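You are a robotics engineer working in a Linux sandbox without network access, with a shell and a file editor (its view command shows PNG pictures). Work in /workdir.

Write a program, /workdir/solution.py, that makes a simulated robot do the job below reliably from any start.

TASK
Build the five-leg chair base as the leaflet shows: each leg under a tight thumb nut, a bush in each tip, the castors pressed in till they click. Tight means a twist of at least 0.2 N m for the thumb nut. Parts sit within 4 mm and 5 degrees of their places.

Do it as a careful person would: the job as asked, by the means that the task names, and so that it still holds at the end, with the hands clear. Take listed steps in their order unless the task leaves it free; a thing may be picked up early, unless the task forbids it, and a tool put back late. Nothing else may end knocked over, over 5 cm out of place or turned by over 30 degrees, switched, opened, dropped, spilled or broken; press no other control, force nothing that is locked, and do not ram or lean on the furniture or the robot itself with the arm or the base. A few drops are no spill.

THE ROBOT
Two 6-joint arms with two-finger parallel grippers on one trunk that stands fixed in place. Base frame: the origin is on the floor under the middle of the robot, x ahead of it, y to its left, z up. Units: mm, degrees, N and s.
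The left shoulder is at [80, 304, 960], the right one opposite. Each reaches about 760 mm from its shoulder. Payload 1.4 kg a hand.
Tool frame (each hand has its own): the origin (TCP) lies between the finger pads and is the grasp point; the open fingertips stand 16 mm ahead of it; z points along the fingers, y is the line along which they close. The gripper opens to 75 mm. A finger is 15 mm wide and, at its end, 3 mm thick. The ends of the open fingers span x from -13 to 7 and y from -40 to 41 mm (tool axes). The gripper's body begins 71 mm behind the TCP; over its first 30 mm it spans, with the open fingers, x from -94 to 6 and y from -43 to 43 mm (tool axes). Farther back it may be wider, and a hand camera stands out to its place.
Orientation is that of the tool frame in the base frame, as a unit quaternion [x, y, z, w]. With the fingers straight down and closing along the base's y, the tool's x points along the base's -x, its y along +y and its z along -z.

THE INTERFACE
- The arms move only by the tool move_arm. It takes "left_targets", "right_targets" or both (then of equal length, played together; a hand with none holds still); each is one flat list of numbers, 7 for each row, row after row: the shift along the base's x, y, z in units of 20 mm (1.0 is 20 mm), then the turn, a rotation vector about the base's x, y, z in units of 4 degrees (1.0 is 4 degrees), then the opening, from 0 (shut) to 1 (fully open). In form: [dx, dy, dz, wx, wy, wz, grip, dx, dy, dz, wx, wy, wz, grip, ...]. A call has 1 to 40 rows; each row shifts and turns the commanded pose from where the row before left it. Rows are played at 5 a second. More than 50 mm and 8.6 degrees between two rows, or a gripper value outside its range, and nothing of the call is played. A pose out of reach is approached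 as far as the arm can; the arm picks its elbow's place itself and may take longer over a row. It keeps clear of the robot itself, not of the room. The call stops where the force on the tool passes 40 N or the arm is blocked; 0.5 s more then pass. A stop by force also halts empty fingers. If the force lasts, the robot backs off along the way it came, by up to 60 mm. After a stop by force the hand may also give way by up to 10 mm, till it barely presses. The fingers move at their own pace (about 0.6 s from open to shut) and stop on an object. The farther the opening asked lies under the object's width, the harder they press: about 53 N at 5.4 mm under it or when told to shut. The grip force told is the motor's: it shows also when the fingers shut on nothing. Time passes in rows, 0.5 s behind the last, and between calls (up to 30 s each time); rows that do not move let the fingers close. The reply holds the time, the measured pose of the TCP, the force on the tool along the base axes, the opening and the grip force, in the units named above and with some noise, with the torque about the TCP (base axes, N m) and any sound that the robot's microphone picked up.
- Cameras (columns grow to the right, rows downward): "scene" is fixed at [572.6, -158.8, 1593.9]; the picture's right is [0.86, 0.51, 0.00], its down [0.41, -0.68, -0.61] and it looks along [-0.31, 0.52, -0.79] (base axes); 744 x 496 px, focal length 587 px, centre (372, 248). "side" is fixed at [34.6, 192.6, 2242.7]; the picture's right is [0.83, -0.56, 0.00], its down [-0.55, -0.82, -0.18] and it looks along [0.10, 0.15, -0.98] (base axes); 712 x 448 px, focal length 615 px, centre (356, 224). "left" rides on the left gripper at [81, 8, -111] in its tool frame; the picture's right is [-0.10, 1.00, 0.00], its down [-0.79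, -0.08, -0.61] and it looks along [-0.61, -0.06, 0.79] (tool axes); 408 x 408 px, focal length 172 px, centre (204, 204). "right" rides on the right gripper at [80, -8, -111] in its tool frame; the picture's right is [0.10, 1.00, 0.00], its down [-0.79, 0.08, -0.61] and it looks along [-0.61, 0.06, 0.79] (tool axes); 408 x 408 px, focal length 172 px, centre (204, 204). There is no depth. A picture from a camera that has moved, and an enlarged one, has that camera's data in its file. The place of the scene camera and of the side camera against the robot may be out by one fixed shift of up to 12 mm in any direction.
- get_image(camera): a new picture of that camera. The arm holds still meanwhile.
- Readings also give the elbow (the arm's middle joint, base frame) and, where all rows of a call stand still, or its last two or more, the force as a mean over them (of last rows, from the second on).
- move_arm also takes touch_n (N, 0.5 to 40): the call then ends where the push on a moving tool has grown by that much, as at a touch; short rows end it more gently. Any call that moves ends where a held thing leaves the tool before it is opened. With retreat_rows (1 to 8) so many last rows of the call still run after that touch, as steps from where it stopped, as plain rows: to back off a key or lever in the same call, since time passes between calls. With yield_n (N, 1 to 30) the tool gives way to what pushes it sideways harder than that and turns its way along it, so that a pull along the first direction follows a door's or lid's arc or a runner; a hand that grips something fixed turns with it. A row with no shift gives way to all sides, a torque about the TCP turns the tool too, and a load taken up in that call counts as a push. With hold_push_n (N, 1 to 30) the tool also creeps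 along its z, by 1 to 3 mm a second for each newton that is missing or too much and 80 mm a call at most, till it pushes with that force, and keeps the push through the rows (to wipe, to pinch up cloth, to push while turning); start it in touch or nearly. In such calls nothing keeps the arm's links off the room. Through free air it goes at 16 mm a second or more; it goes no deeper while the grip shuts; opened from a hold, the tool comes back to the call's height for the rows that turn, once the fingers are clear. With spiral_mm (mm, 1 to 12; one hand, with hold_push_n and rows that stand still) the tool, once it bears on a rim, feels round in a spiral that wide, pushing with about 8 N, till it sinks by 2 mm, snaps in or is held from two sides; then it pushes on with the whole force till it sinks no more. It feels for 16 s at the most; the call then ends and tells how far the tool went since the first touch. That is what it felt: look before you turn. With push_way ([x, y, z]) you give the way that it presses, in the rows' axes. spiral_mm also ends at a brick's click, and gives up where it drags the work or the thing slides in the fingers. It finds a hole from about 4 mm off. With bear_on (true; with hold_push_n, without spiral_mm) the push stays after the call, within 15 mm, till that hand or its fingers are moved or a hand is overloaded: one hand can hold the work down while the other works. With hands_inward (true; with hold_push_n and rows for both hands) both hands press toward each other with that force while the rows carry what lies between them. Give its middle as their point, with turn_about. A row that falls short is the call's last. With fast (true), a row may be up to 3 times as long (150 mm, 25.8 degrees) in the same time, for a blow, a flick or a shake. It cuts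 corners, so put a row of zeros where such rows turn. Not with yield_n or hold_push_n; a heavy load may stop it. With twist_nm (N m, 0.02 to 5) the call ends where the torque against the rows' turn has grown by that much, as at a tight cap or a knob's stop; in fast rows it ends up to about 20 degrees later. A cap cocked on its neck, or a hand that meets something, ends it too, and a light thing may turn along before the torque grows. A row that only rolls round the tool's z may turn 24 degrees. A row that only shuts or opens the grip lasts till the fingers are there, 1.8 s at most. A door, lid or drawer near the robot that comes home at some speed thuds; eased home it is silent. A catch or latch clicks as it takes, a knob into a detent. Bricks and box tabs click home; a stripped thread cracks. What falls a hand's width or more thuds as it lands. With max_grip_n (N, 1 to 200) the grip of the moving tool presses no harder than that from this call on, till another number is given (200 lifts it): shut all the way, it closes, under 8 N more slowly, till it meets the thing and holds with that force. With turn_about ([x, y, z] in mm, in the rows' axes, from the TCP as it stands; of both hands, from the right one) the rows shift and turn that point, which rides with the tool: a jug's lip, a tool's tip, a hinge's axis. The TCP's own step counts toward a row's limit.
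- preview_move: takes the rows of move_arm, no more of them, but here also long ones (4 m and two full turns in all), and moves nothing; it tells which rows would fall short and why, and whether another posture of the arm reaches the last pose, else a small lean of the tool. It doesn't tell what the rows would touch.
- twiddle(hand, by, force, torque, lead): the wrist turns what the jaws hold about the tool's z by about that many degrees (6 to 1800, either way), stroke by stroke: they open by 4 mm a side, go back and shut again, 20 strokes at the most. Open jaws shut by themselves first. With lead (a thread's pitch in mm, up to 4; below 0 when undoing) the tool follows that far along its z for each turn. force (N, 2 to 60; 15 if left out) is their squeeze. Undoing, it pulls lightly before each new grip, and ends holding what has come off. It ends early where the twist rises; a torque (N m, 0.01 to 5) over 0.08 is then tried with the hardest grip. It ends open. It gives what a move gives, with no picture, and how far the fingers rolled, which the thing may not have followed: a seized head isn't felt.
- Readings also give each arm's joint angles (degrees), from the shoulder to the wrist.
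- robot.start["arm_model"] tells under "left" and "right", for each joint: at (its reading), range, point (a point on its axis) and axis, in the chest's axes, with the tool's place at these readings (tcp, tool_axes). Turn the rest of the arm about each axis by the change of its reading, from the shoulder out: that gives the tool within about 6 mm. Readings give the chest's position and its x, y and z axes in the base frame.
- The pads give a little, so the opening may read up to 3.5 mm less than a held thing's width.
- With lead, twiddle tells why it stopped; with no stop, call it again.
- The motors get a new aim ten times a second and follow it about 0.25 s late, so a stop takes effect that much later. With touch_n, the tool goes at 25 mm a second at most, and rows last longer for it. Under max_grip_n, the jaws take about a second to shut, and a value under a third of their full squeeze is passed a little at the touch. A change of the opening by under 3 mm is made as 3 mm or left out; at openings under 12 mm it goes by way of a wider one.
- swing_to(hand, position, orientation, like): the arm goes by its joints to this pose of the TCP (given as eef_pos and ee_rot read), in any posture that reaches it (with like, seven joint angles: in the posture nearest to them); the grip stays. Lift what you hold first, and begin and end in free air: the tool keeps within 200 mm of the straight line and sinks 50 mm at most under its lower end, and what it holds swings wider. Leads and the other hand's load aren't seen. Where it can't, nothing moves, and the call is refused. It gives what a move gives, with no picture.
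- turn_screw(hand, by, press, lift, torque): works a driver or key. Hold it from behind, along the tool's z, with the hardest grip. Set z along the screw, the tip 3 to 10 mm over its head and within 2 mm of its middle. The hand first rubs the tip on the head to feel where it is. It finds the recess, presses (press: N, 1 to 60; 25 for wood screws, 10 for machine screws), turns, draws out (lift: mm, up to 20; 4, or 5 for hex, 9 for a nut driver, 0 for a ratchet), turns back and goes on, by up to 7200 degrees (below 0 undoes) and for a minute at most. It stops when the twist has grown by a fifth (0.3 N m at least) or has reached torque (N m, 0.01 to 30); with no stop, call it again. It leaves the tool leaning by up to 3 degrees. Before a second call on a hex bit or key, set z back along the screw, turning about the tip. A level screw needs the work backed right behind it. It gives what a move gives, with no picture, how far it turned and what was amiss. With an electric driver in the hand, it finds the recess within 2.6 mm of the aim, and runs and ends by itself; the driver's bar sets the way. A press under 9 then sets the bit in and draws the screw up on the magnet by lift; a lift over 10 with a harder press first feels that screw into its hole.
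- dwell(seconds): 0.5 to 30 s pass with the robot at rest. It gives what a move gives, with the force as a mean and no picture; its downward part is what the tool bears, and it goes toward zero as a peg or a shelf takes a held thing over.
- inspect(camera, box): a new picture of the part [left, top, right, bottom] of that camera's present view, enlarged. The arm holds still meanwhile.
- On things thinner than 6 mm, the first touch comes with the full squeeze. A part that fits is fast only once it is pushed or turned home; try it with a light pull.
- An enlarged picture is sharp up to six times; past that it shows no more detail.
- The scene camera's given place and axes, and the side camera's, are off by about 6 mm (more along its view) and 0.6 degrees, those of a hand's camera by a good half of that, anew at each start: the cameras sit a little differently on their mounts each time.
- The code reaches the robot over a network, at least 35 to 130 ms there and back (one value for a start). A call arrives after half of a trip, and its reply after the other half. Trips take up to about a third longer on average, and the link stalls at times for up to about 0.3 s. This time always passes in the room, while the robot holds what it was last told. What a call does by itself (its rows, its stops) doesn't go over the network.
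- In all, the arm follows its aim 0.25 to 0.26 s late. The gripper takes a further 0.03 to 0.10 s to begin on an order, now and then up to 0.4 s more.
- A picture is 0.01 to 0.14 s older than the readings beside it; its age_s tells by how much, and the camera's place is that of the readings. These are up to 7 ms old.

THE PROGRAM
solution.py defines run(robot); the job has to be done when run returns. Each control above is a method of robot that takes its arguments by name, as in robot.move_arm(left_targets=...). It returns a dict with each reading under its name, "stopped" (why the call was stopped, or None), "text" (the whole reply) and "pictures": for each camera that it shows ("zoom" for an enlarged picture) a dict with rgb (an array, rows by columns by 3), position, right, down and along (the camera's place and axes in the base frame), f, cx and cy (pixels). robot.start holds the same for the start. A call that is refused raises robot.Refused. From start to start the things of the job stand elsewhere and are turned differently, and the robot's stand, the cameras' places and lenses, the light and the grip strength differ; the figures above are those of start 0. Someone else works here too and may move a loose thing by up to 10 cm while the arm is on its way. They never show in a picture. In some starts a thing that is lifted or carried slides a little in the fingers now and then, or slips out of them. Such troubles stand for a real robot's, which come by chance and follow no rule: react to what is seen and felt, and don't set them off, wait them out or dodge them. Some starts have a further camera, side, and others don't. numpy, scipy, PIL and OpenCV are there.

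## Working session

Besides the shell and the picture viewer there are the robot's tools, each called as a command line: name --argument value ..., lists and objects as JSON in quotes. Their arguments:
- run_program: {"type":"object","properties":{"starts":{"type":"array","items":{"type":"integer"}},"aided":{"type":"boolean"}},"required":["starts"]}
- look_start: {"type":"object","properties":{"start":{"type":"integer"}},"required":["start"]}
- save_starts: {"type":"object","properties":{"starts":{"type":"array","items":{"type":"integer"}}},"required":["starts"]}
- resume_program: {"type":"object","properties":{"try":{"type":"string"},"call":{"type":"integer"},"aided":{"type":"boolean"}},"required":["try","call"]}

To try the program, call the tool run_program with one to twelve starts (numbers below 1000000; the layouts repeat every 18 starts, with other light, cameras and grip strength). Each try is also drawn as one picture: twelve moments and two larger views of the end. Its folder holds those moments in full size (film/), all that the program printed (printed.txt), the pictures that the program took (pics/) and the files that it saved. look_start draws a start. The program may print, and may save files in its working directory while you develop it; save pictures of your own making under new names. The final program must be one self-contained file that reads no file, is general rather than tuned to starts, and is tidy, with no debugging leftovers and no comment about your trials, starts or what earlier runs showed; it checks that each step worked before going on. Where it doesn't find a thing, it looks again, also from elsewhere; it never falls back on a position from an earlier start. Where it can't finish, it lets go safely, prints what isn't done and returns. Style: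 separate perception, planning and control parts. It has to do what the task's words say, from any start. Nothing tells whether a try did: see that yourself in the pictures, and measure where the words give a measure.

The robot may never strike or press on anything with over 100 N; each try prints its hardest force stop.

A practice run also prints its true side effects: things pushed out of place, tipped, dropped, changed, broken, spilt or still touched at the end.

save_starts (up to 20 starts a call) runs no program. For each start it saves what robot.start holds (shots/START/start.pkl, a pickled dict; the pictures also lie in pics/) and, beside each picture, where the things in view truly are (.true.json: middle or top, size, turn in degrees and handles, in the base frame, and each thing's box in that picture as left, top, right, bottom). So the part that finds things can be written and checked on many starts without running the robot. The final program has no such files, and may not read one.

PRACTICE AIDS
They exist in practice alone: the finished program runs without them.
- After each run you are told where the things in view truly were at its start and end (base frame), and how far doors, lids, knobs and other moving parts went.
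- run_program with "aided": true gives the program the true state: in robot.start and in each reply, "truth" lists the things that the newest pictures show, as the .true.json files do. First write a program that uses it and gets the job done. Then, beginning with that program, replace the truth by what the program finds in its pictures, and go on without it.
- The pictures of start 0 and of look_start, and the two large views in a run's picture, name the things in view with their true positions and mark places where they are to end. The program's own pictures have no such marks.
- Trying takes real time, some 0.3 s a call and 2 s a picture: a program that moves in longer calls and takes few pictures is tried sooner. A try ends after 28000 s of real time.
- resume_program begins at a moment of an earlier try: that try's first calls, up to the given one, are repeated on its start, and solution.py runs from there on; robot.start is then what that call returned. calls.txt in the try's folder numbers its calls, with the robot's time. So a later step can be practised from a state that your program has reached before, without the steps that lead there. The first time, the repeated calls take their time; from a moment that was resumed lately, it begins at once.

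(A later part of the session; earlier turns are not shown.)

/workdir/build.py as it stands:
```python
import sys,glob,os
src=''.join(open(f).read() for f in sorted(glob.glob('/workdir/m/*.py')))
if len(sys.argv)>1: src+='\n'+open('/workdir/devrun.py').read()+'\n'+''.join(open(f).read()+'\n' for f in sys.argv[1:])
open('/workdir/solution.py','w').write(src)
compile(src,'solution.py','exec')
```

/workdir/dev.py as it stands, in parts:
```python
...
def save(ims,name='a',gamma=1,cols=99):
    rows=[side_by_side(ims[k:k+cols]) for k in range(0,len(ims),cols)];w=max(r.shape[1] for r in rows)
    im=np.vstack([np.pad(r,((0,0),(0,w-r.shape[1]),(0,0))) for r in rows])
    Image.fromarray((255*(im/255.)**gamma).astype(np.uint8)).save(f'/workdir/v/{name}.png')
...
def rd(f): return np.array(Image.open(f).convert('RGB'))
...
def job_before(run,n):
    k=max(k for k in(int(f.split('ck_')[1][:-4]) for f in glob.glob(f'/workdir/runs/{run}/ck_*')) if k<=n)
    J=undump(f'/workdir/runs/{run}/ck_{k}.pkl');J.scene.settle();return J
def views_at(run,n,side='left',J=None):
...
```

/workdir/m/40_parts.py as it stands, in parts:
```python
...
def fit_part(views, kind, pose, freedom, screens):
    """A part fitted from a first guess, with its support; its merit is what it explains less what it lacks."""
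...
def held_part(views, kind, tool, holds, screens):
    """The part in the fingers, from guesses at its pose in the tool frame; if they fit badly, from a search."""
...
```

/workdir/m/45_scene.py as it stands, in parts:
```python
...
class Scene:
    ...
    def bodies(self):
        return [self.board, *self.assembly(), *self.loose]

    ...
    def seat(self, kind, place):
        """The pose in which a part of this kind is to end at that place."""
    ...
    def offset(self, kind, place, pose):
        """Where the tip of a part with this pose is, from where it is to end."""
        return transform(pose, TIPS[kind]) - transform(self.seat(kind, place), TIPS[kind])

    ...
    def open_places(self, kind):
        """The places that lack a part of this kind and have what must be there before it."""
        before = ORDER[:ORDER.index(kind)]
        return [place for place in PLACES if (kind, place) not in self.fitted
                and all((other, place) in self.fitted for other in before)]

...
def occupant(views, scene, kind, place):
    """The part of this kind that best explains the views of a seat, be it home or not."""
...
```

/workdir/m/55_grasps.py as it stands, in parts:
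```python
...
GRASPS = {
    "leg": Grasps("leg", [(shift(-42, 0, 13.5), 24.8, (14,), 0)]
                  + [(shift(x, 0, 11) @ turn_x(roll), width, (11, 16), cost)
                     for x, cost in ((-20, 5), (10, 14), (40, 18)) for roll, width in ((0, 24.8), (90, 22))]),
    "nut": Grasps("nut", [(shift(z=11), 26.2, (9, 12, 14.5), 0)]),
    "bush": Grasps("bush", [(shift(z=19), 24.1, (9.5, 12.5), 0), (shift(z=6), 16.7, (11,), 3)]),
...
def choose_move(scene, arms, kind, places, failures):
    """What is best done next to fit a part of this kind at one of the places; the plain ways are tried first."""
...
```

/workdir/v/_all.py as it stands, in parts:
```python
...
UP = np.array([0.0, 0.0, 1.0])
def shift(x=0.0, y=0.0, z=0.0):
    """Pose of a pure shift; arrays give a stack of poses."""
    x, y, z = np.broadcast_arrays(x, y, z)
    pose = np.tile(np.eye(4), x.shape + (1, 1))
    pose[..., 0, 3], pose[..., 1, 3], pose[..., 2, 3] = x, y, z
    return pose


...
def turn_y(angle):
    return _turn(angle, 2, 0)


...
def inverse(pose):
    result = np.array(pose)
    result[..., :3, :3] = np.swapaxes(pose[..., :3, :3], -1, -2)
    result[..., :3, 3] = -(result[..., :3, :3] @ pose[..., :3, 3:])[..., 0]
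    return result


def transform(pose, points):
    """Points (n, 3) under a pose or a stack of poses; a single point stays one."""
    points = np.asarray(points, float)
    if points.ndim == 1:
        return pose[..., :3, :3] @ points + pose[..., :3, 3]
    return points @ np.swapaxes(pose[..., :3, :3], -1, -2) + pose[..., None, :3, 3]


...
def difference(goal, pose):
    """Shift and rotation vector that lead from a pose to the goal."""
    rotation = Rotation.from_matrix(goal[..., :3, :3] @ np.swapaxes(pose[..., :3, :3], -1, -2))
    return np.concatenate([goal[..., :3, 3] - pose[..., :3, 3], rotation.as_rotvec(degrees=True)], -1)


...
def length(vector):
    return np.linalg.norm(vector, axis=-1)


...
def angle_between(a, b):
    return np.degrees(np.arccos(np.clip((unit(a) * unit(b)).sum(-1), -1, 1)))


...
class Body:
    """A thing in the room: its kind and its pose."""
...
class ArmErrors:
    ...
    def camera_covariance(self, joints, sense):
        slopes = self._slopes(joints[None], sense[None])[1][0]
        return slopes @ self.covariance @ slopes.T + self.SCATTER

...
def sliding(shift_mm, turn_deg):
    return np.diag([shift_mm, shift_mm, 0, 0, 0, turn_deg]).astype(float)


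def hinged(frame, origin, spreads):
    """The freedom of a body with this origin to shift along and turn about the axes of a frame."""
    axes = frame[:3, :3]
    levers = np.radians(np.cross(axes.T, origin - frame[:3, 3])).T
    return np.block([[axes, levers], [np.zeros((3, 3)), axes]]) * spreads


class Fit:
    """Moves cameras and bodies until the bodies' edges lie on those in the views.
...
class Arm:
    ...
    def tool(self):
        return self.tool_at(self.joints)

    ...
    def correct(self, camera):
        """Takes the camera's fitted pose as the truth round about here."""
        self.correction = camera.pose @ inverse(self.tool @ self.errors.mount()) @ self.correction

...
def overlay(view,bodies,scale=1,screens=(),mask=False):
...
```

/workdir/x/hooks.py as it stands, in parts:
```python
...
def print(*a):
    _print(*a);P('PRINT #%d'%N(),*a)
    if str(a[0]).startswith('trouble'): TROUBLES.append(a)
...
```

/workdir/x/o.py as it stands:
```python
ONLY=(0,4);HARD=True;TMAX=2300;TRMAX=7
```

```bash
cd /workdir && sed -n 20,45p t20.py; grep -h -E "held #[0-9]+ 0\.[0-5]|occupant #[0-9]+ leg . 0\.[0-6]|recheck #[0-9]+ .* 0\.[0-6]" -H runs/034_start*/out.txt | sed 's/runs.034_start//;s/.out.txt//' | cut -c1-110
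```

```text
    s.rod(0,(0,jt),56);s.rod(0,(jt,bz),br);s.rod(0,(fl,rt),rr);s.circle(0,rt,rr,48);s.circle(0,rt,ri,48)
    return s
names='wo wi wt w1 w0 fl sr sR st stc sz rr rt ri jw jt jb pw p0 p1 pt br bz'
D=[]
for run in['033_start9','033_start17','033_start2','033_start16','033_start4']:
    ls=[l for l in open(f'runs/{run}/out.txt').read().split('MOVE') if l.startswith(' Pick leg') and 'verify' in l][:2]
    for j,l in enumerate(ls):
        n=int(re.findall(r'held #(\d+)',l)[1]);J,arm,V=views_at(run,n);S=J.scene
        p=int(re.findall(r'dest (\d)',l)[0]);leg=Body('leg',shift(z=50)@S.seat('leg',p));Fit(V,[leg],{leg:loosely(6,3)})
        sc=list(S.fitted.values())+[leg]
        Fit(V[:1],[S.board,S.hub],{V[0].camera:np.linalg.cholesky(arm.errors.camera_covariance(arm.joints,arm.sense)),S.hub:sliding(2,1)},screens=sc+[S.mount])
        D.append(dict(tag=(run,n),V=V,T=S.hub.pose,F=np.diag([3,3,.7,.2,.2,1.]),S=sc,p=p))
p0=[16.6,13.6,37.7,87.7,34,26,3.9,58,60,2.9,59,29.6,47.4,25,21.8,15,4,18.8,172.2,197.8,25.5,46,26]
p=calibrate(hub,p0,D,fixed={8:60},names=names,reaches=(4,3,2.5,2,2,2))
for d in D: print(d['tag'],d['F']@d['x'])
def ov(d,k):
    return overlay(d['V'][k],[Body('nut',d['T'],hub(p))],1.25,d['S'])
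save([ov(D[0],1),ov(D[3],1),ov(D[5],1),ov(D[0],0),ov(D[3],0),ov(D[6],1)],gamma=.7,cols=3)
36:  recheck #139 True 0.87 [-0.2 -0.1 0.0 0.0 0.0 -0.2] 
36:  recheck #162 True 0.89 [-0.4 1.6 0.0 0.0 -0.0 0.1] 
36:  recheck #165 True 0.86 [-0.6 1.3 0.0 0.0 0.0 -0.2] 
36:  recheck #202 True 0.92 [-0.4 0.5 0.0 0.0 0.0 -0.4] 
36:  recheck #249 True 0.76 [-0.8 -1.6 2.2 0.2 3.2 -3.0] 
36:  recheck #353 True 0.62 [1.5 0.8 0.0 0.0 0.0 -5.3] 
36:  held #362 0.56 [2.1 -0.2 -0.3 0.6 1.3 0.1] 
36:  recheck #376 True 0.79 [-1.1 1.4 0.0 0.0 0.0 0.0] 
36:  recheck #379 True 0.86 [-1.0 -1.5 0.0 0.0 0.0 0.0] 
36:  recheck #463 True 0.82 [0.0 -0.2 0.0 0.0 0.0 0.0] 
36:  recheck #495 True 0.83 [0.4 -0.4 0.0 0.0 0.0 0.0] 
36:  recheck #517 True 0.83 [0.0 -1.2 0.0 0.0 0.0 0.0] 
36:  recheck #520 True 0.85 [0.6 -0.1 0.0 0.0 0.0 0.0] 
36:  recheck #559 True 0.74 [0.5 -0.7 0.5 -0.5 -0.1 -0.6] 
36:  recheck #621 True 0.53 [-13.2 39.1 3.5 -9.6 -13.5 64.3] 
36:  recheck #624 True 0.61 [10.5 -40.8 0.1 8.1 13.8 -64.5] 
36:  recheck #630 True 0.76 [1.4 -0.4 0.1 -0.2 -0.1 1.3] 
36:  recheck #654 True 0.85 [0.1 0.3 -0.0 0.6 -0.2 0.1] 
37:  recheck #130 True 1.00 [0.7 0.4 0.0 0.0 0.0 -0.2] 
37:  held #142 0.43 [-0.2 0.8 -6.2 0.6 1.3 0.8] 
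37:  held #147 0.43 [-0.2 0.8 -6.2 0.5 1.3 0.8] 
37:  held #150 0.43 [-0.2 0.9 -7.0 0.5 1.4 0.6] 
37:  recheck #161 True 0.99 [2.9 -3.8 0.0 0.0 -0.0 -2.0] 
37:  recheck #173 True 0.99 [0.7 0.4 0.0 0.0 0.0 0.2] 
37:  recheck #207 True 0.97 [-0.3 0.2 0.0 -0.0 0.0 0.1] 
37:  recheck #231 True 0.92 [2.7 -3.6 0.0 0.0 0.0 -0.6] 
37:  recheck #234 True 1.00 [-0.2 -1.4 0.0 0.0 0.0 -0.2] 
37:  recheck #283 True 0.82 [0.2 0.3 0.0 0.0 0.0 0.0] 
37:  recheck #307 True 0.89 [2.0 -0.7 0.0 0.0 0.0 0.0] 
37:  recheck #312 True 0.85 [-2.3 1.7 0.0 0.0 0.0 0.0] 
37:  recheck #398 True 0.69 [7.3 1.3 0.0 0.0 0.0 9.0] 
37:  recheck #401 True 0.80 [-6.3 -0.3 0.0 0.0 0.0 0.0] 
37:  recheck #404 True 0.80 [0.0 -1.1 0.0 0.0 0.0 0.0] 
37:  recheck #423 True 0.88 [-1.1 -1.7 0.0 0.0 0.0 0.0] 
37:  recheck #427 True 0.92 [0.6 0.7 0.0 0.0 0.0 0.0] 
37:  recheck #514 True 0.84 [0.6 0.4 0.0 0.0 0.0 0.0] 
37:  recheck #584 True 0.90 [0.2 2.0 -1.4 1.6 0.3 0.3] 
37:  recheck #604 True 0.99 [-2.7 0.2 0.0 0.0 -0.0 3.1] 
37:  recheck #608 True 0.86 [0.1 1.8 0.0 0.0 0.0 -1.3] 
37:  recheck #672 True 0.97 [-1.5 0.2 1.2 0.3 1.7 -0.3] 
37:  recheck #701 True 0.95 [1.0 0.1 0.3 -0.5 0.7 0.1] 
37:  recheck #705 True 0.98 [-1.3 1.2 -0.0 -0.1 -0.3 0.2] 
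37:  recheck #778 True 0.96 [0.5 -1.1 0.4 -1.0 0.6 -0.3] 
37:  recheck #799 True 0.96 [0.1 0.0 0.1 -0.1 -0.0 -0.2] 
37:  recheck #854 True 0.96 [-0.0 -1.4 0.2 0.3 0.1 -0.2] 
37:  recheck #887 False 0.73 [-6.0 14.0 0.0 -0.0 -0.0 -3.2] 
37:  recheck #911 False 0.61 [5.9 -6.1 0.0 0.0 -0.0 -6.7] 
37:  recheck #935 False 0.52 [0.0 0.0 0.0 0.0 0.0 0.0] 
37:  recheck #959 True 0.54 [-2.6 3.5 0.0 -0.0 -0.0 2.8] 
39:  recheck #134 True 1.00 [0.4 0.3 0.0 0.0 0.0 -0.4] 
39:  recheck #156 True 1.00 [0.6 -1.7 0.0 0.0 0.0 -0.3] 
39:  recheck #159 True 0.99 [-0.5 1.4 0.0 0.0 0.0 -0.1] 
39:  recheck #208 True 0.89 [0.7 0.9 0.0 0.0 0.0 0.0] 
39:  recheck #236 True 0.96 [1.8 -0.3 0.3 -1.4 0.3 1.2] 
39:  recheck #239 True 0.98 [0.1 -0.3 0.0 0.0 -0.0 0.1] 
39:  recheck #285 True 0.92 [0.0 0.3 0.0 0.0 0.0 0.0] 
39:  recheck #310 True 0.88 [0.1 0.3 0.0 0.0 0.0 0.0] 
39:  recheck #396 True 0.86 [0.5 0.1 0.0 0.0 0.0 0.0] 
39:  recheck #474 True 0.85 [0.4 -0.0 0.0 0.0 0.0 0.0] 
39:  recheck #513 True 0.89 [0.3 -0.2 0.0 0.0 0.0 0.0] 
39:  recheck #572 True 0.97 [1.2 4.0 0.1 -0.2 0.1 5.5] 
39:  recheck #592 True 0.95 [-1.5 -0.7 0.2 0.1 -0.3 -0.4] 
39:  recheck #596 True 0.94 [0.0 0.6 0.3 0.3 -0.4 0.3] 
39:  recheck #664 True 0.96 [3.4 0.7 0.2 0.0 0.4 0.3] 
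39:  recheck #685 True 0.92 [0.0 0.1 0.2 -0.2 -0.2 0.0] 
39:  recheck #819 True 0.94 [1.8 1.4 0.1 0.5 0.7 0.3] 
39:  recheck #840 True 0.95 [-0.4 0.4 0.4 -0.5 -0.5 0.2] 
39:  recheck #899 True 0.98 [0.1 0.0 0.4 -0.5 -0.3 -0.1] 
39:  recheck #920 True 0.95 [0.1 -0.4 0.3 -0.1 -0.3 0.0] 
40:  recheck #159 True 0.99 [1.5 0.4 0.0 0.0 0.0 -0.1] 
40:  recheck #191 False 0.94 [-3.6 -6.2 0.0 0.0 0.0 3.5] 
40:  recheck #206 True 0.97 [-1.3 -0.1 0.0 0.0 0.0 0.1] 
40:  recheck #230 True 0.99 [2.3 2.1 0.0 0.0 0.0 0.1] 
40:  recheck #233 True 0.99 [-0.0 -1.1 0.0 -0.0 -0.0 -0.3] 
40:  recheck #271 True 0.82 [0.6 0.4 0.0 0.0 0.0 0.0] 
40:  held #279 0.59 [-0.3 0.1 -0.3 -0.0 -0.9 0.0] 
40:  recheck #292 True 0.83 [-1.5 -0.3 0.0 0.0 0.0 0.0] 
40:  recheck #296 False 0.83 [-0.9 3.4 0.0 0.0 0.0 0.0] 
40:  recheck #311 True 0.93 [0.9 0.8 0.0 0.0 0.0 0.0] 
40:  recheck #392 True 0.87 [1.4 1.3 0.0 0.0 0.0 0.0] 
40:  recheck #419 True 0.90 [0.4 -0.6 0.0 0.0 0.0 0.0] 
40:  recheck #422 True 0.82 [0.1 2.1 0.0 0.0 0.0 0.0] 
40:  recheck #430 False 0.82 [-0.1 -2.1 0.0 0.0 0.0 0.0] 
40:  recheck #445 True 0.77 [0.3 1.4 0.0 0.0 0.0 0.0] 
40:  recheck #452 False 0.77 [-3.7 1.3 0.0 0.0 0.0 0.0] 
40:  recheck #467 True 0.74 [-0.3 1.4 0.0 -0.0 -0.0 -0.1] 
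40:  recheck #478 True 0.74 [0.0 2.6 0.0 0.0 0.0 0.0] 
40:  recheck #486 True 0.74 [1.3 0.2 0.0 0.0 0.0 -3.0] 
40:  recheck #489 True 0.69 [-0.5 4.2 1.1 -2.0 2.4 0.5] 
40:  recheck #496 False 0.69 [0.0 0.0 0.0 0.0 0.0 0.0] 
40:  recheck #511 True 0.76 [-0.3 -0.1 0.5 0.1 -0.3 -0.1] 
40:  held #517 0.29 [10.1 3.8 -8.7 -3.6 5.9 -1.9] 
40:  held #522 0.32 [8.1 3.6 -8.4 -3.5 3.5 -1.1] 
40:  held #525 0.28 [-1.6 2.7 -1.0 -3.0 -1.1 0.7] 
40:  recheck #533 True 0.63 [-3.2 3.9 -0.8 0.3 1.7 -0.1] 
40:  recheck #545 True 0.67 [-0.1 0.3 0.0 0.0 0.0 0.0] 
40:  recheck #556 False 0.67 [-4.5 2.9 0.0 0.0 0.0 0.0] 
42:  recheck #128 True 0.96 [0.3 0.5 0.0 0.0 0.0 -0.1] 
42:  held #136 0.54 [-0.7 -0.2 -1.0 0.7 -1.6 -0.8] 
42:  recheck #209 True 0.91 [0.7 1.2 0.0 0.0 0.0 0.1] 
42:  recheck #235 True 1.00 [0.7 -0.1 0.0 -0.0 0.0 -0.4] 
42:  recheck #238 True 0.97 [-0.0 -0.2 0.0 -0.0 0.0 -0.0] 
42:  recheck #284 True 0.77 [0.9 -0.4 0.0 0.0 0.0 0.0] 
42:  recheck #318 True 0.99 [0.1 0.1 0.0 0.0 0.0 0.0] 
42:  recheck #410 True 0.79 [0.4 -0.5 0.0 0.0 0.0 0.0] 
42:  recheck #433 True 0.78 [-0.3 2.4 0.0 0.0 0.0 0.0] 
42:  recheck #437 True 0.90 [-0.9 -0.8 0.0 0.0 0.0 0.0] 
42:  recheck #544 True 0.92 [-0.1 -0.0 0.0 0.0 0.0 0.0] 
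42:  recheck #577 True 0.92 [-0.6 -0.0 0.0 0.0 0.0 0.0] 
42:  recheck #673 True 0.72 [-0.7 -1.7 -0.1 0.1 0.8 -1.1] 
42:  recheck #701 True 0.95 [-2.0 0.5 -0.2 0.4 -0.8 0.0] 
42:  recheck #713 True 0.96 [0.2 1.1 0.4 0.1 -0.1 -0.0] 
42:  recheck #794 True 0.83 [0.0 2.0 -0.2 0.6 0.0 0.9] 
42:  recheck #815 True 0.85 [-0.5 -0.5 0.1 -0.6 -0.8 -0.5] 
42:  recheck #880 True 0.96 [20.7 -14.4 0.9 0.8 0.6 -0.2] 
42:  recheck #901 True 0.93 [0.5 -0.3 0.8 -0.6 -1.2 0.0] 
42:  recheck #1025 True 0.92 [23.3 24.4 1.7 0.2 -0.0 0.1] 
42:  recheck #1046 True 0.94 [-0.5 -0.2 0.5 0.5 -0.3 0.2] 
42:  recheck #1090 True 0.74 [1.5 -1.8 0.6 -0.1 -1.5 2.8] 
42:  recheck #1108 True 0.82 [1.9 1.7 0.5 -0.0 0.4 -1.2] 
49:  recheck #136 True 0.86 [3.6 5.5 20.4 0.5 179.5 -0.9] 
49:  recheck #139 True 0.83 [1.0 1.5 0.0 0.0 0.0 -0.0] 
49:  held #149 0.44 [-1.2 -0.4 -3.2 0.3 -0.2 -1.0] 
49:  held #155 0.47 [-1.0 -0.4 -3.7 0.4 -0.0 -0.8] 
49:  recheck #169 True 0.88 [0.1 -0.1 0.0 -0.0 -0.0 -0.0] 
49:  recheck #181 True 0.86 [0.9 0.0 0.0 -0.0 -0.0 -0.1] 
49:  recheck #222 True 0.79 [1.2 -0.9 0.0 0.0 0.0 -0.1] 
49:  recheck #249 True 0.87 [-0.1 0.4 -0.6 1.1 -0.3 0.0] 
49:  recheck #252 True 0.80 [-0.6 0.6 -1.3 -0.8 -0.3 0.0] 
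49:  occupant #287 leg 1 0.65 home [-0.2 0.7 1.1 -0.0 0.2 -0.1] 
49:  recheck #291 True 0.90 [0.1 -0.3 0.0 0.0 0.0 0.0] 
49:  recheck #310 True 0.89 [0.1 0.6 0.0 0.0 0.0 0.0] 
49:  recheck #314 True 0.82 [0.9 2.6 0.0 -0.0 -0.0 9.0] 
49:  recheck #317 True 0.82 [-0.4 0.3 0.0 0.0 0.0 0.0] 
49:  recheck #408 True 0.81 [0.5 0.1 0.0 0.0 0.0 0.0] 
49:  recheck #434 True 0.92 [1.0 1.0 0.0 0.0 -0.0 -5.1] 
49:  recheck #437 True 0.92 [-1.3 0.1 1.3 0.4 1.5 -0.0] 
49:  recheck #461 True 0.91 [-0.7 -0.2 0.5 0.7 -0.2 -0.1] 
49:  recheck #464 True 0.77 [0.3 3.2 0.0 0.0 0.0 0.0] 
49:  recheck #475 True 0.86 [-0.5 1.3 0.0 -0.0 0.0 0.1] 
49:  recheck #482 True 0.58 [14.7 4.8 0.0 0.0 -0.0 -24.7] 
49:  recheck #485 True 0.81 [-0.9 -3.3 0.8 0.1 0.3 -9.4] 
49:  recheck #488 True 0.84 [-5.3 -2.1 0.0 0.0 -0.0 -0.1] 
49:  recheck #514 True 0.88 [0.3 2.3 0.0 -0.0 -0.0 0.9] 
49:  recheck #547 True 0.82 [6.9 0.4 -10.7 -11.1 53.9 -20.9] 
49:  recheck #560 True 0.82 [-0.7 0.2 0.0 0.0 0.0 0.0] 
49:  recheck #645 True 0.90 [-0.5 0.7 0.0 -0.0 0.0 0.5] 
49:  held #661 0.35 [1.5 -0.6 -0.6 0.0 -0.2 0.0] 
49:  recheck #683 True 0.81 [-0.8 -0.6 0.0 0.0 0.0 0.0] 
49:  recheck #701 True 0.75 [-0.3 1.0 0.0 0.0 0.0 0.0] 
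49:  recheck #818 True 0.89 [0.8 -11.4 0.0 0.0 0.0 0.0] 
49:  recheck #821 True 0.89 [-0.2 0.1 0.0 0.0 0.0 -6.0] 
49:  recheck #828 False 0.89 [-3.8 3.4 0.0 0.0 0.0 0.0] 
49:  recheck #847 True 0.65 [-0.2 0.0 0.0 -0.0 0.0 -0.1] 
49:  recheck #877 False 0.55 [-9.0 -1.4 0.0 -0.0 -0.0 9.5] 
49:  recheck #892 False 0.84 [3.0 -8.2 0.0 -0.0 0.0 4.6] 
51:  recheck #142 True 0.96 [-0.6 -0.3 0.0 0.0 0.0 -0.2] 
51:  held #156 0.49 [-1.3 0.5 -0.0 -1.4 -0.8 -0.1] 
51:  held #160 0.46 [-2.5 -0.4 -0.4 -0.2 0.5 0.1] 
51:  recheck #175 True 0.76 [2.8 -0.3 0.0 0.0 0.0 -0.1] 
51:  recheck #178 True 0.99 [2.5 8.9 0.0 0.0 0.0 -0.3] 
51:  recheck #181 True 0.98 [-0.1 -0.1 0.0 0.0 0.0 -0.0] 
51:  recheck #230 True 0.99 [0.9 1.1 0.0 0.0 0.0 -0.0] 
51:  recheck #289 True 0.85 [0.8 0.5 0.0 0.0 0.0 0.0] 
51:  recheck #311 True 0.85 [-1.1 -0.8 0.0 0.0 0.0 0.0] 
51:  recheck #315 True 0.86 [-0.1 0.5 0.0 0.0 0.0 0.0] 
51:  recheck #402 True 0.92 [-0.5 -0.8 5.8 -1.9 8.3 0.2] 
51:  recheck #405 True 0.92 [-0.1 0.1 0.3 0.0 0.1 -0.1] 
51:  recheck #428 True 0.93 [-0.9 0.8 0.3 -0.1 -0.1 0.4] 
51:  recheck #431 True 0.80 [-0.4 0.6 0.0 0.0 0.0 0.0] 
51:  recheck #439 False 0.80 [1.8 3.9 0.0 0.0 0.0 0.0] 
51:  recheck #454 True 0.77 [-0.4 0.6 -0.7 3.7 1.0 0.8] 
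51:  recheck #461 False 0.77 [-5.8 0.6 0.0 -0.0 0.0 -12.6] 
51:  recheck #476 True 0.72 [0.1 0.5 0.0 -0.0 -0.0 -0.8] 
51:  recheck #489 False 0.72 [7.8 -6.7 0.0 -0.0 -0.0 -0.4] 
51:  recheck #504 True 0.84 [1.1 0.1 0.0 0.0 0.0 0.0] 
51:  recheck #529 True 0.87 [0.5 -1.3 0.0 0.0 0.0 0.0] 
51:  recheck #533 True 0.87 [-0.4 -0.3 0.0 0.0 0.0 0.0] 
51:  recheck #634 True 0.89 [-0.1 0.2 0.0 0.0 0.0 0.0] 
51:  recheck #673 False 0.78 [-0.4 -0.8 0.0 0.0 0.0 0.0] 
51:  recheck #688 True 0.90 [-0.0 0.3 0.0 0.0 0.0 0.0] 
51:  recheck #716 True 0.94 [-0.1 0.3 0.0 0.0 0.0 0.0] 
51:  recheck #833 True 0.93 [0.0 1.1 0.6 -0.2 -0.2 -0.2] 
51:  recheck #857 True 0.92 [-0.2 0.1 0.3 -0.1 -0.0 -0.0] 
51:  recheck #921 True 0.93 [-0.1 9.3 1.4 -0.5 -0.2 0.1] 
51:  recheck #924 True 0.91 [-0.1 -0.0 0.5 -0.1 0.1 -0.1] 
51:  recheck #967 True 0.83 [-1.4 1.3 0.3 0.1 0.7 -0.3] 
52:  recheck #131 True 0.98 [1.6 0.9 0.0 0.0 0.0 0.1] 
52:  recheck #159 True 0.87 [1.3 0.1 0.0 -0.0 -0.0 -0.1] 
52:  recheck #162 True 0.99 [-2.2 -1.0 0.0 0.0 0.0 0.1] 
52:  recheck #462 True 0.76 [1.0 -1.4 0.0 0.0 -0.0 0.1] 
52:  occupant #466 leg 2 0.18 home [-1.1 -0.5 -1.7 0.1 -0.0 -1.3] 
52:  occupant #470 leg 2 0.26 NOT [-1.1 2.4 0.5 -0.4 -0.2 0.6] 
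52:  recheck #482 True 0.76 [1.3 -1.0 0.0 -0.0 0.0 0.1] 
52:  recheck #529 True 0.92 [0.3 -0.1 0.0 0.0 0.0 0.0] 
52:  recheck #559 True 0.99 [0.3 0.1 0.0 -0.0 -0.0 0.1] 
52:  recheck #562 True 0.98 [0.6 0.6 0.0 -0.0 -0.0 0.2] 
52:  occupant #727 leg 0 0.46 home [1.1 -0.7 -0.6 0.1 0.1 -0.6] 
52:  occupant #731 leg 0 0.36 home [-0.8 -0.2 2.2 -0.3 0.9 -1.6] 
52:  recheck #752 True 0.98 [0.1 0.7 0.0 0.0 0.0 0.1] 
52:  occupant #816 leg 0 0.49 home [0.4 0.3 -0.5 -0.0 -0.6 -0.6] 
52:  occupant #820 leg 0 0.34 NOT [-0.9 1.5 2.3 -0.2 0.9 -0.2] 
52:  recheck #841 True 0.97 [-0.2 0.0 0.0 0.0 0.0 -0.1] 
52:  held #981 0.28 [-4.6 -1.4 -2.8 -0.1 1.8 0.3] 
52:  recheck #1001 True 1.00 [1.3 0.0 -3.1 -0.3 0.9 -0.5] 
52:  occupant #1005 leg 0 0.56 home [0.8 0.3 -0.2 0.1 0.2 0.2] 
52:  recheck #1026 True 0.94 [0.7 0.0 0.0 -0.0 0.0 -0.1] 
52:  recheck #1046 True 0.96 [0.6 -4.6 0.0 -0.0 -0.0 -0.8] 
52:  recheck #1050 True 0.80 [-1.5 -0.8 0.0 0.0 0.0 0.0] 
52:  recheck #1068 True 0.86 [-3.3 -0.5 0.0 0.0 0.0 0.0] 
52:  recheck #1072 True 0.87 [-0.1 -0.3 0.0 0.0 0.0 0.0] 
52:  recheck #1165 True 0.74 [0.3 -0.1 0.0 0.0 0.0 -9.0] 
52:  recheck #1168 True 0.76 [0.5 -0.1 0.0 0.0 0.0 0.0] 
52:  recheck #1202 True 0.83 [1.0 1.9 0.0 0.0 0.0 0.0] 
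52:  recheck #1206 True 0.91 [-0.2 0.1 0.0 0.0 0.0 0.0] 
52:  recheck #1315 True 0.83 [-0.0 -0.1 0.0 0.0 0.0 0.0] 
52:  recheck #1336 True 0.86 [-1.0 -3.3 0.0 0.0 0.0 0.0] 
52:  recheck #1340 True 0.88 [0.7 0.2 0.0 0.0 0.0 0.0] 
52:  recheck #1367 True 0.85 [0.3 0.4 0.0 0.0 0.0 0.0] 
52:  recheck #1410 True 0.69 [-61.3 0.1 22.6 59.9 -4.1 166.9] 
52:  recheck #1416 True 0.77 [0.2 0.9 0.1 0.6 -0.3 0.1] 
52:  recheck #1437 True 0.97 [-1.3 1.4 -0.3 0.2 -0.4 0.4] 
52:  recheck #1467 True 0.93 [5.8 -0.5 1.2 0.3 0.8 0.5] 
52:  recheck #1544 True 0.93 [2.0 -3.5 0.4 -0.4 0.6 -0.4] 
```

```bash
cd /workdir && cat > t32.py <<'E'
from dev import *
import time
ims=[]
def cam(J,arm,V,extra=()):
    S=J.scene
    Fit(V[:1],[S.board,S.hub],{V[0].camera:np.linalg.cholesky(arm.errors.camera_covariance(arm.joints,arm.sense)),S.hub:sliding(2,1)},screens=[S.mount,*S.bodies(),*extra]);arm.correct(V[0].camera)
for s,n in ((37,142),(37,150),(42,136),(49,149),(51,156),(52,981)):
    run='034_start%d'%s;J=job_before(run,n);S=J.scene
    for a in J.arms: a.aim=np.zeros(3)
    m=choose_move(S,J.arms,'leg',S.open_places('leg')[:1] or [0],[]);S.loose.remove(m.part)
    J,arm,V=views_at(run,n,J=J);cam(J,arm,V,[Body('leg',arm.tool@m.hold)])
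    t=time.time();p=held_part(V,'leg',arm.tool,[m.hold],S.bodies())
    print(s,n,'%.2f %.0f'%(p.support,p.merit),difference(inverse(arm.tool)@p.pose,m.hold).round(1),'%.1fs'%(time.time()-t))
    if n in(142,156,981): ims+=[overlay(v,[p]) for v in V]
for n,pl in ((466,2),(727,0),(816,0)):
    J,arm,V=views_at('034_start52',n);S=J.scene;cam(J,arm,V);S.loose=[p for p in S.loose if p.kind!='leg' or length(p.position-S.hub.position)>250]
    t=time.time();p=occupant(V,S,'leg',pl);print(n,'%.2f'%p.support,S.offset('leg',pl,p.pose).round(1),difference(p.pose,S.seat('leg',pl))[3:].round(1),'%.1fs'%(time.time()-t))
    if n==727: ims+=[overlay(v,[p]) for v in V]
save([cv2.resize(i,(300,300),interpolation=cv2.INTER_AREA) for i in ims],cols=6,gamma=.7)
E
python t32.py
```

```text
37 142 0.08 -13 [ 0.   1.8 -0.4  0.   0.1  0.5] 0.6s
37 150 0.32 2 [23.4 -1.3 12.2  4.2 31.7 -0.7] 0.5s
42 136 0.48 20 [ -5.4   1.4 -28.7  -2.2  25.5  -0.8] 0.8s
49 149 0.30 -2 [ 2.6  1.4 -1.8 -0.   3.3  1. ] 0.8s
51 156 0.24 -2 [ 1.1  0.2 -0.3 -0.   1.1 -0. ] 0.5s
52 981 0.92 47 [-0.9  0.  -5.7  0.1  6.4  0.1] 0.2s
466 0.26 [-0.7  0.1  0.4] [ -0.1  -0.2 -30.8] 0.8s
727 0.94 [ 1.1  0.1 18.4] [-0.4 -6.1 -2.2] 0.7s
816 0.91 [-0.5  0.5 22.3] [-0.3  0.1 -0.9] 0.7s
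```

View /workdir/v/a.png

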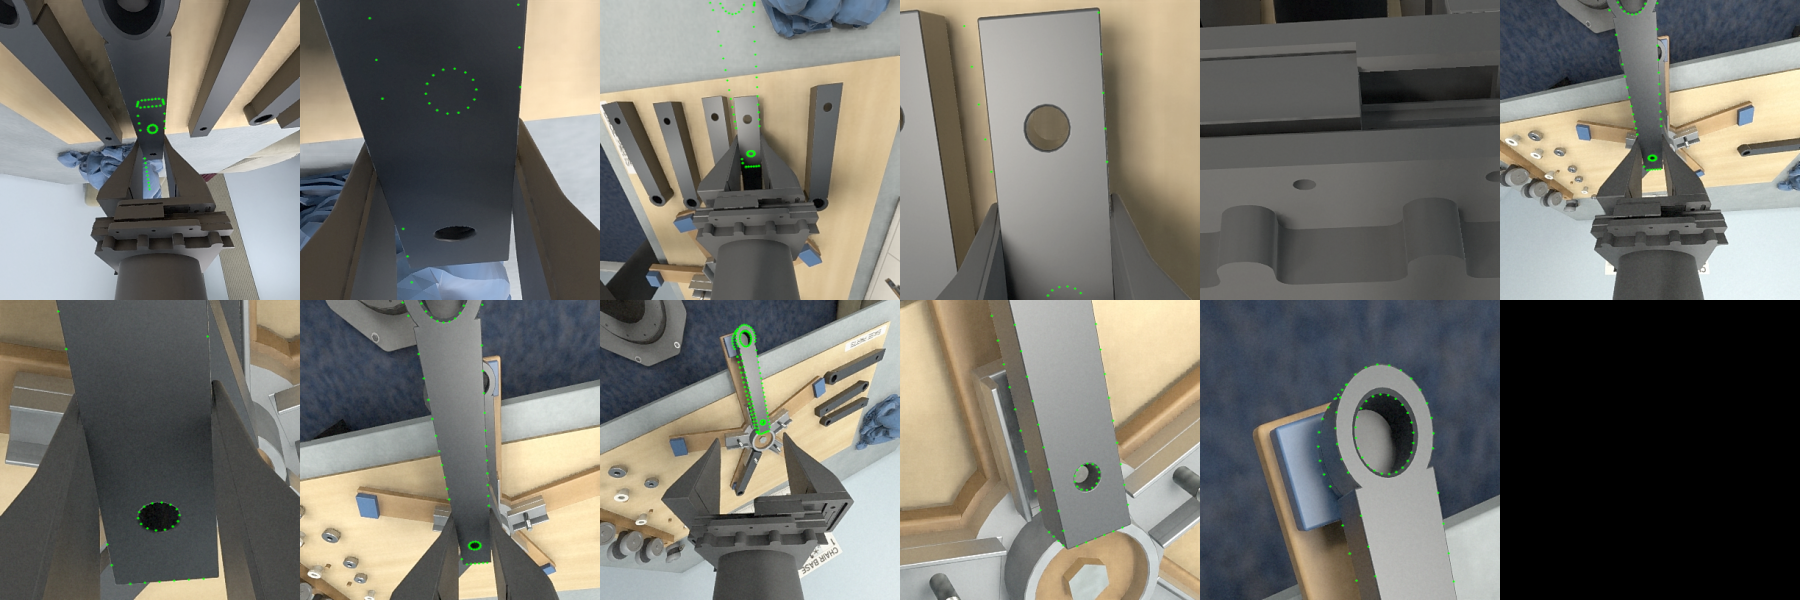

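```bash
cd /workdir && cat > t32.py <<'E'
from dev import *
import time
ims=[]
def cam(J,arm,V,extra=()):
    S=J.scene
    Fit(V[:1],[S.board,S.hub],{V[0].camera:np.linalg.cholesky(arm.errors.camera_covariance(arm.joints,arm.sense)),S.hub:sliding(2,1)},screens=[S.mount,*S.bodies(),*extra]);arm.correct(V[0].camera)
for s,n in ((37,142),(37,150),(42,136),(49,149),(51,156)):
    run='034_start%d'%s;J,arm,V=views_at(run,n);S=J.scene
    G=GRASPS['leg'];H=inverse(G.poses[G.costs==0]);H=[h for h in H if (arm.tool@h)[2,2]>np.cos(np.radians(9))]
    S.loose=[p for p in S.loose if p.kind!='leg']
    cam(J,arm,V);out=[]
    for h in H:
        p=held_part(V,'leg',arm.tool,[h],S.bodies());out.append((p.support,p.merit,difference(inverse(arm.tool)@p.pose,h).round(1),p))
    out.sort(key=lambda o:-o[1]);print(s,n,*['%.2f %.0f %s'%o[:3] for o in out[:2]])
    if n in(142,136,156): ims+=[overlay(v,[out[0][3]]) for v in V]
save([cv2.resize(i,(300,300),interpolation=cv2.INTER_AREA) for i in ims],cols=9,gamma=.7)
E
python t32.py
```

```text
37 142 1.00 51 [-0.3  0.7 -3.3  0.6  0.1  0.8] 0.68 28 [-0.9 -0.3  2.4  1.  16.7  0.4]
37 150 0.97 50 [-0.2  0.7 -3.4  0.5  0.2  0.8] 0.88 41 [ 1.3 -0.4 -2.6  1.1 18.   1.1]
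42 136 0.45 21 [-11.4   1.6  -2.9  -2.7  -2.9   0.8] 0.45 11 [  8.    1.3 -14.1  -3.7   4.9   2.1]
49 149 0.84 60 [-0.7 -0.3  3.8  0.4  1.1 -0.2] 0.64 34 [-4.7 -2.6 12.5  7.3  9.8 -4.7]
51 156 1.00 34 [ 6.4 -0.7  4.1 -0.5  5.4  1. ] 0.23 -6 [-2.   0.5 -1.6 -0.2  0.1  0.5]
```

```bash
cd /workdir && grep -n -A8 -m1 '^MOVE' runs/034_start42/out.txt | cut -c1-150; python - <<'E'
from dev import *
save([rd('runs/034_start42/o0136_held.jpg')],gamma=.7)
E
```

```text
6:MOVE Pick leg [550 598 760] t0 105/0.96 c15 l t30 J5+24 J6+56 el35 op43
7-  recheck #128 True 0.96 [0.3 0.5 0.0 0.0 0.0 -0.1] 
8-  lower #131 [-1.3 2.8 -0.2 -0.2 0.0 0.4]
9-  grasp w24.4/24.8 [2.6 0.0 -1.7 0.0 -0.1 0.0]
10-  held #136 0.54 [-0.7 -0.2 -1.0 0.7 -1.6 -0.8] 
11-  dest 3 [363. 256. 775.] t0 l t28 J5+4 J6+8 el142
12-  held #140 0.95 [-3.6 0.2 2.2 -0.5 1.4 0.8] 
13-  held #150 0.93 [-0.0 0.1 0.1 -0.2 -0.1 0.1] 
14-  held #162 0.94 [-0.0 -0.1 0.1 0.1 -0.0 -0.0] 
```

View /workdir/v/a.png

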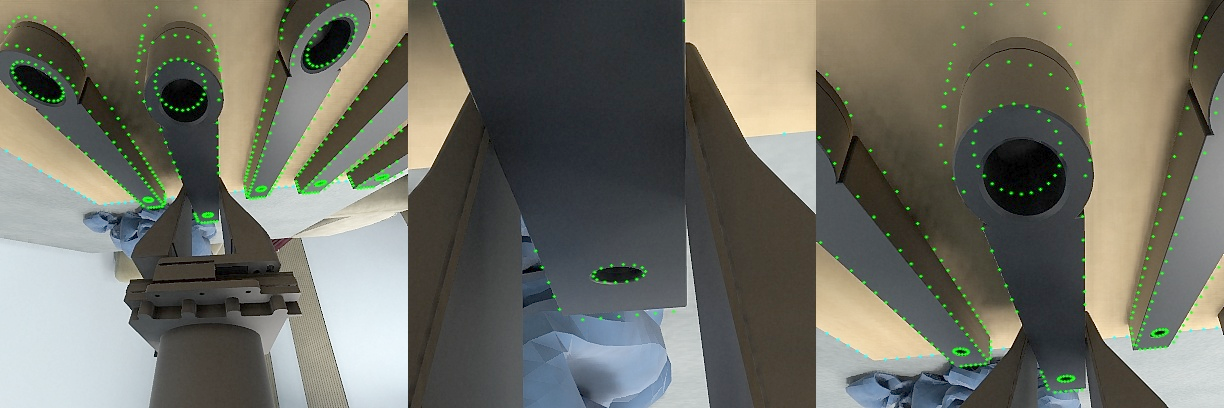

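```bash
cd /workdir && cat > t33.py <<'E'
from dev import *
run='034_start42';n=136;J,arm,V=views_at(run,n);S=J.scene
G=GRASPS['leg'];H=inverse(G.poses[G.costs==0]);print([angle_between((arm.tool@h)[:3,2],UP).round() for h in H]);H=[h for h in H if (arm.tool@h)[2,2]>np.cos(np.radians(9))]
S.loose=[p for p in S.loose if p.kind!='leg']
for h in H:
    print(transform(inverse(h),[80,0,-111]).round())
    for d in ([0,0,0],[-4.3,0,1.2]):
        p=held_part(V,'leg',arm.tool,[shift(*d)@h],S.bodies());print('%.2f %.0f'%(p.support,p.merit),difference(inverse(arm.tool)@p.pose,h).round(1))
E
python t33.py
```

```text
[np.float64(150.0), np.float64(140.0), np.float64(130.0), np.float64(120.0), np.float64(110.0), np.float64(100.0), np.float64(90.0), np.float64(80.0), np.float64(70.0), np.float64(60.0), np.float64(50.0), np.float64(40.0), np.float64(30.0), np.float64(20.0), np.float64(10.0), np.float64(1.0), np.float64(10.0), np.float64(20.0), np.float64(30.0), np.float64(40.0), np.float64(50.0), np.float64(140.0), np.float64(150.0), np.float64(160.0), np.float64(170.0), np.float64(179.0), np.float64(170.0), np.float64(160.0), np.float64(150.0), np.float64(160.0), np.float64(170.0), np.float64(179.0), np.float64(170.0), np.float64(160.0), np.float64(150.0), np.float64(140.0), np.float64(130.0), np.float64(120.0), np.float64(110.0), np.float64(100.0), np.float64(90.0), np.float64(80.0), np.float64(70.0), np.float64(60.0), np.float64(50.0), np.float64(40.0), np.float64(30.0), np.float64(20.0), np.float64(10.0), np.float64(1.0), np.float64(10.0), np.float64(20.0), np.float64(30.0), np.float64(40.0), np.float64(90.0), np.float64(130.0), np.float64(140.0)]
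[-175.    0.   81.]
0.45 11 [  8.    1.3 -14.1  -3.7   4.9   2.1]
0.55 13 [-7.4  0.1 -3.5  2.  13.5 -0.8]
[91.  0. 81.]
0.45 21 [-11.4   1.6  -2.9  -2.7  -2.9   0.8]
0.49 27 [-18.1  -1.4   2.7   4.4  -1.6  -2.8]
```

```bash
cd /workdir && cat >> t33.py <<'E'
h=H[1];out=[]
import itertools
for x,z,s in itertools.product(range(-9,10,3),range(-6,7,3),range(-9,10,3)):
    pose=arm.tool@shift(x,0,z+10)@turn_y(s)@shift(z=-10)@h;p=fit_part(V,'leg',pose,hinged(arm.tool@shift(z=10),pose[:3,3],[3,1.5,3,3,5,3]),S.bodies());out.append((p.support,p.merit,difference(inverse(arm.tool)@p.pose,h).round(1),(x,z,s),p))
out.sort(key=lambda o:-o[1])
for o in out[:3]: print('%.2f %.0f %s %s'%o[:4])
print(sum(o[0]>.8 for o in out),len(out))
save([overlay(v,[out[0][4]],mask=True) for v in V],gamma=.7)
E
python t33.py | tail -4
```

```text
0.55 40 [-18.7  -1.5   7.8   1.8   3.3   0.2] (-9, 6, 9)
0.45 26 [-17.7  -0.5   5.4   1.4   4.   -0.8] (-9, 3, 9)
0.45 20 [-9.9  1.6 -4.  -2.6 -3.3  0.5] (-9, -6, -3)
0 245
```

View /workdir/v/a.png

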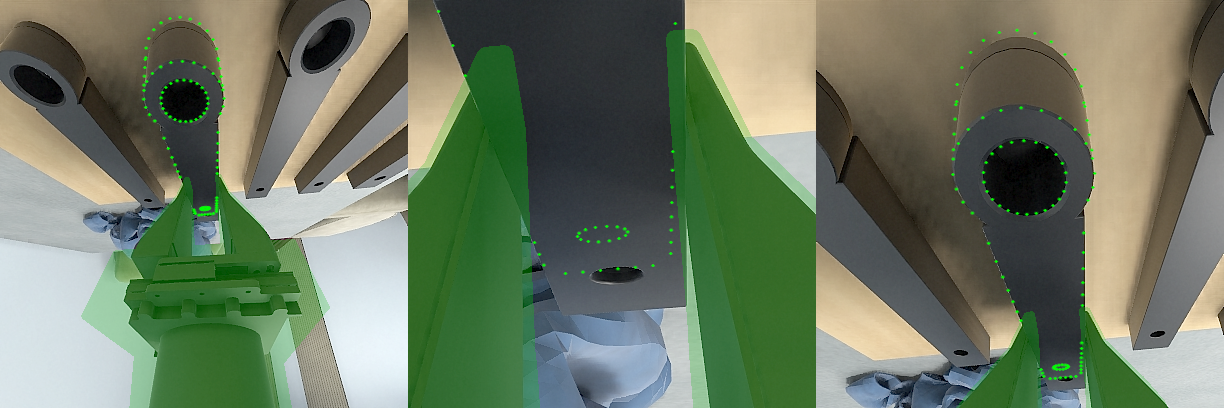

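```bash
cd /workdir && cat > t33.py <<'E'
from dev import *
run='034_start42';n=136;J,arm,V=views_at(run,n);S=J.scene
G=GRASPS['leg'];H=inverse(G.poses[G.costs==5]);H=[h for h in H if (arm.tool@h)[2,2]>np.cos(np.radians(9)) and transform(inverse(h),[80,0,-111])[0]>0]
S.loose=[p for p in S.loose if p.kind!='leg']
for h in H:
    for d in ([0,0,0],[2.6,0,-1.7],[-4,0,3]):
        p=held_part(V,'leg',arm.tool,[shift(*d)@h],S.bodies());print('%.2f %.0f'%(p.support,p.merit),difference(inverse(arm.tool)@p.pose,h).round(1))
E
python t33.py; echo "ONLY=(0,);HARD=True;TMAX=1500;TRMAX=5" > x/o.py; python build.py x/hooks.py x/o.py; python -m pyflakes solution.py 2>&1 | head
```

```text
0.97 85 [-1.8  0.1 -0.5  0.2 -0.3  0. ]
0.97 85 [-1.8  0.  -0.5  0.2 -0.3 -0. ]
0.97 85 [-1.8  0.1 -0.5  0.1 -0.3  0. ]
python3.13: No module named pyflakes
```

run_program --starts '[41,48]' --aided true

```text
start 41: the program ran to its end; ended at 928 s after 456 calls; force stops 0; side effects: none; picture: runs/041_start41/film.png
truly, at the start (base frame, mm): base hub middle [490.0, 200.0, 779.0], turned -90.0 degrees; base leg middle [345.0, 544.0, 760.0], turned -90.0 degrees; castor bush middle [336.0, -27.0, 760.0], turned -3.0 degrees; base leg middle [409.0, 544.0, 760.0], turned -90.0 degrees; castor bush middle [360.0, -147.0, 760.0], turned 40.0 degrees; base leg middle [473.0, 544.0, 760.0], turned -90.0 degrees; castor bush middle [747.0, -195.0, 751.0], turned 67.0 degrees; base leg middle [537.0, 544.0, 760.0], turned -90.0 degrees; castor bush middle [536.0, -137.0, 760.0], turned 71.0 degrees; base leg middle [618.0, 499.0, 760.0], turned -94.0 degrees; castor bush middle [583.0, -44.0, 760.0], turned -148.0 degrees; thumb nut middle [293.0, -61.0, 757.0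], turned -94.0 degrees; braked castor middle [433.0, -319.0, 762.0], turned -131.0 degrees; thumb nut middle [401.0, -50.0, 757.0], turned -90.0 degrees; braked castor middle [416.0, -180.0, 788.0], turned 0.0 degrees; thumb nut middle [477.0, -50.0, 757.0], turned -90.0 degrees
truly, at the end (base frame, mm): base hub middle [444.0, 237.0, 779.0], turned -89.0 degrees; base leg middle [345.0, 544.0, 760.0], turned -90.0 degrees; castor bush middle [336.0, -27.0, 760.0], turned -3.0 degrees; base leg middle [409.0, 544.0, 760.0], turned -90.0 degrees; castor bush middle [360.0, -147.0, 760.0], turned 40.0 degrees; base leg middle [473.0, 544.0, 760.0], turned -90.0 degrees; castor bush middle [747.0, -195.0, 751.0], turned 67.0 degrees; base leg middle [537.0, 544.0, 760.0], turned -90.0 degrees; castor bush middle [536.0, -137.0, 760.0], turned 71.0 degrees; base leg middle [554.0, 170.0, 786.0], turned -34.0 degrees; castor bush middle [611.0, 132.0, 792.0], turned -142.0 degrees; thumb nut middle [293.0, -61.0, 757.0], turned -94.0 degrees; braked castor middle [433.0, -319.0, 762.0], turned -131.0 degrees; thumb nut middle [401.0, -50.0, 757.0], turned -90.0 degrees; braked castor middle [416.0, -180.0, 788.0], turned 0.0 degrees; thumb nut middle [477.0, -50.0, 757.0], turned -90.0 degrees
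trouble: the nut did not follow the fingers
trouble: the hand met something on its way down
trouble: the left arm was stopped in row 20 (left hand): the held thing left the tool; the commanded pose is now the measured one
not done: 4 of the 5 places lack their leg
not done: 4 of the 5 places lack their nut
not done: 4 of the 5 places lack their bush
not done: 4 of the 5 places lack their castor

start 48: the program ran to its end; ended at 1308 s after 645 calls; force stops 0; side effects: none; picture: runs/041_start48/film.png
truly, at the start (base frame, mm): base hub middle [480.0, 208.0, 779.0], turned -89.0 degrees; base leg middle [330.0, 550.0, 760.0], turned -89.0 degrees; castor bush middle [290.0, -96.0, 760.0], turned 39.0 degrees; base leg middle [397.0, 530.0, 760.0], turned -75.0 degrees; castor bush middle [378.0, -88.0, 760.0], turned -50.0 degrees; base leg middle [458.0, 552.0, 760.0], turned -89.0 degrees; castor bush middle [471.0, -102.0, 760.0], turned -89.0 degrees; base leg middle [522.0, 553.0, 760.0], turned -89.0 degrees; castor bush middle [663.0, -49.0, 760.0], turned -91.0 degrees; base leg middle [586.0, 554.0, 760.0], turned -89.0 degrees; castor bush middle [671.0, -83.0, 760.0], turned -38.0 degrees; thumb nut middle [299.0, -27.0, 757.0], turned -170.0 degrees; braked castor middle [331.0, -285.0, 762.0], turned -113.0 degrees; thumb nut middle [425.0, -121.0, 757.0], turned -66.0 degrees; braked castor middle [411.0, -173.0, 788.0], turned 1.0 degrees; thumb nut middle [391.0, -29.0, 757.0], turned -174.0 degrees
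truly, at the end (base frame, mm): base hub middle [455.0, 214.0, 779.0], turned -92.0 degrees; base leg middle [330.0, 550.0, 760.0], turned -89.0 degrees; castor bush middle [290.0, -96.0, 760.0], turned 39.0 degrees; base leg middle [397.0, 530.0, 760.0], turned -75.0 degrees; castor bush middle [378.0, -88.0, 760.0], turned -50.0 degrees; base leg middle [458.0, 552.0, 760.0], turned -89.0 degrees; castor bush middle [471.0, -102.0, 760.0], turned -89.0 degrees; base leg middle [522.0, 553.0, 760.0], turned -89.0 degrees; castor bush middle [613.0, 95.0, 792.0], turned -76.0 degrees; base leg middle [560.0, 139.0, 786.0], turned -40.0 degrees; castor bush middle [671.0, -83.0, 760.0], turned -38.0 degrees; thumb nut middle [299.0, -27.0, 757.0], turned -170.0 degrees; braked castor middle [331.0, -285.0, 762.0], turned -113.0 degrees; thumb nut middle [425.0, -121.0, 757.0], turned -66.0 degrees; braked castor middle [411.0, -173.0, 788.0], turned 1.0 degrees; thumb nut middle [391.0, -29.0, 757.0], turned -174.0 degrees
trouble: the hand met something on its way down
not done: 4 of the 5 places lack their leg
not done: 4 of the 5 places lack their nut
not done: 4 of the 5 places lack their bush
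not done: 5 of the 5 places lack their castor
```

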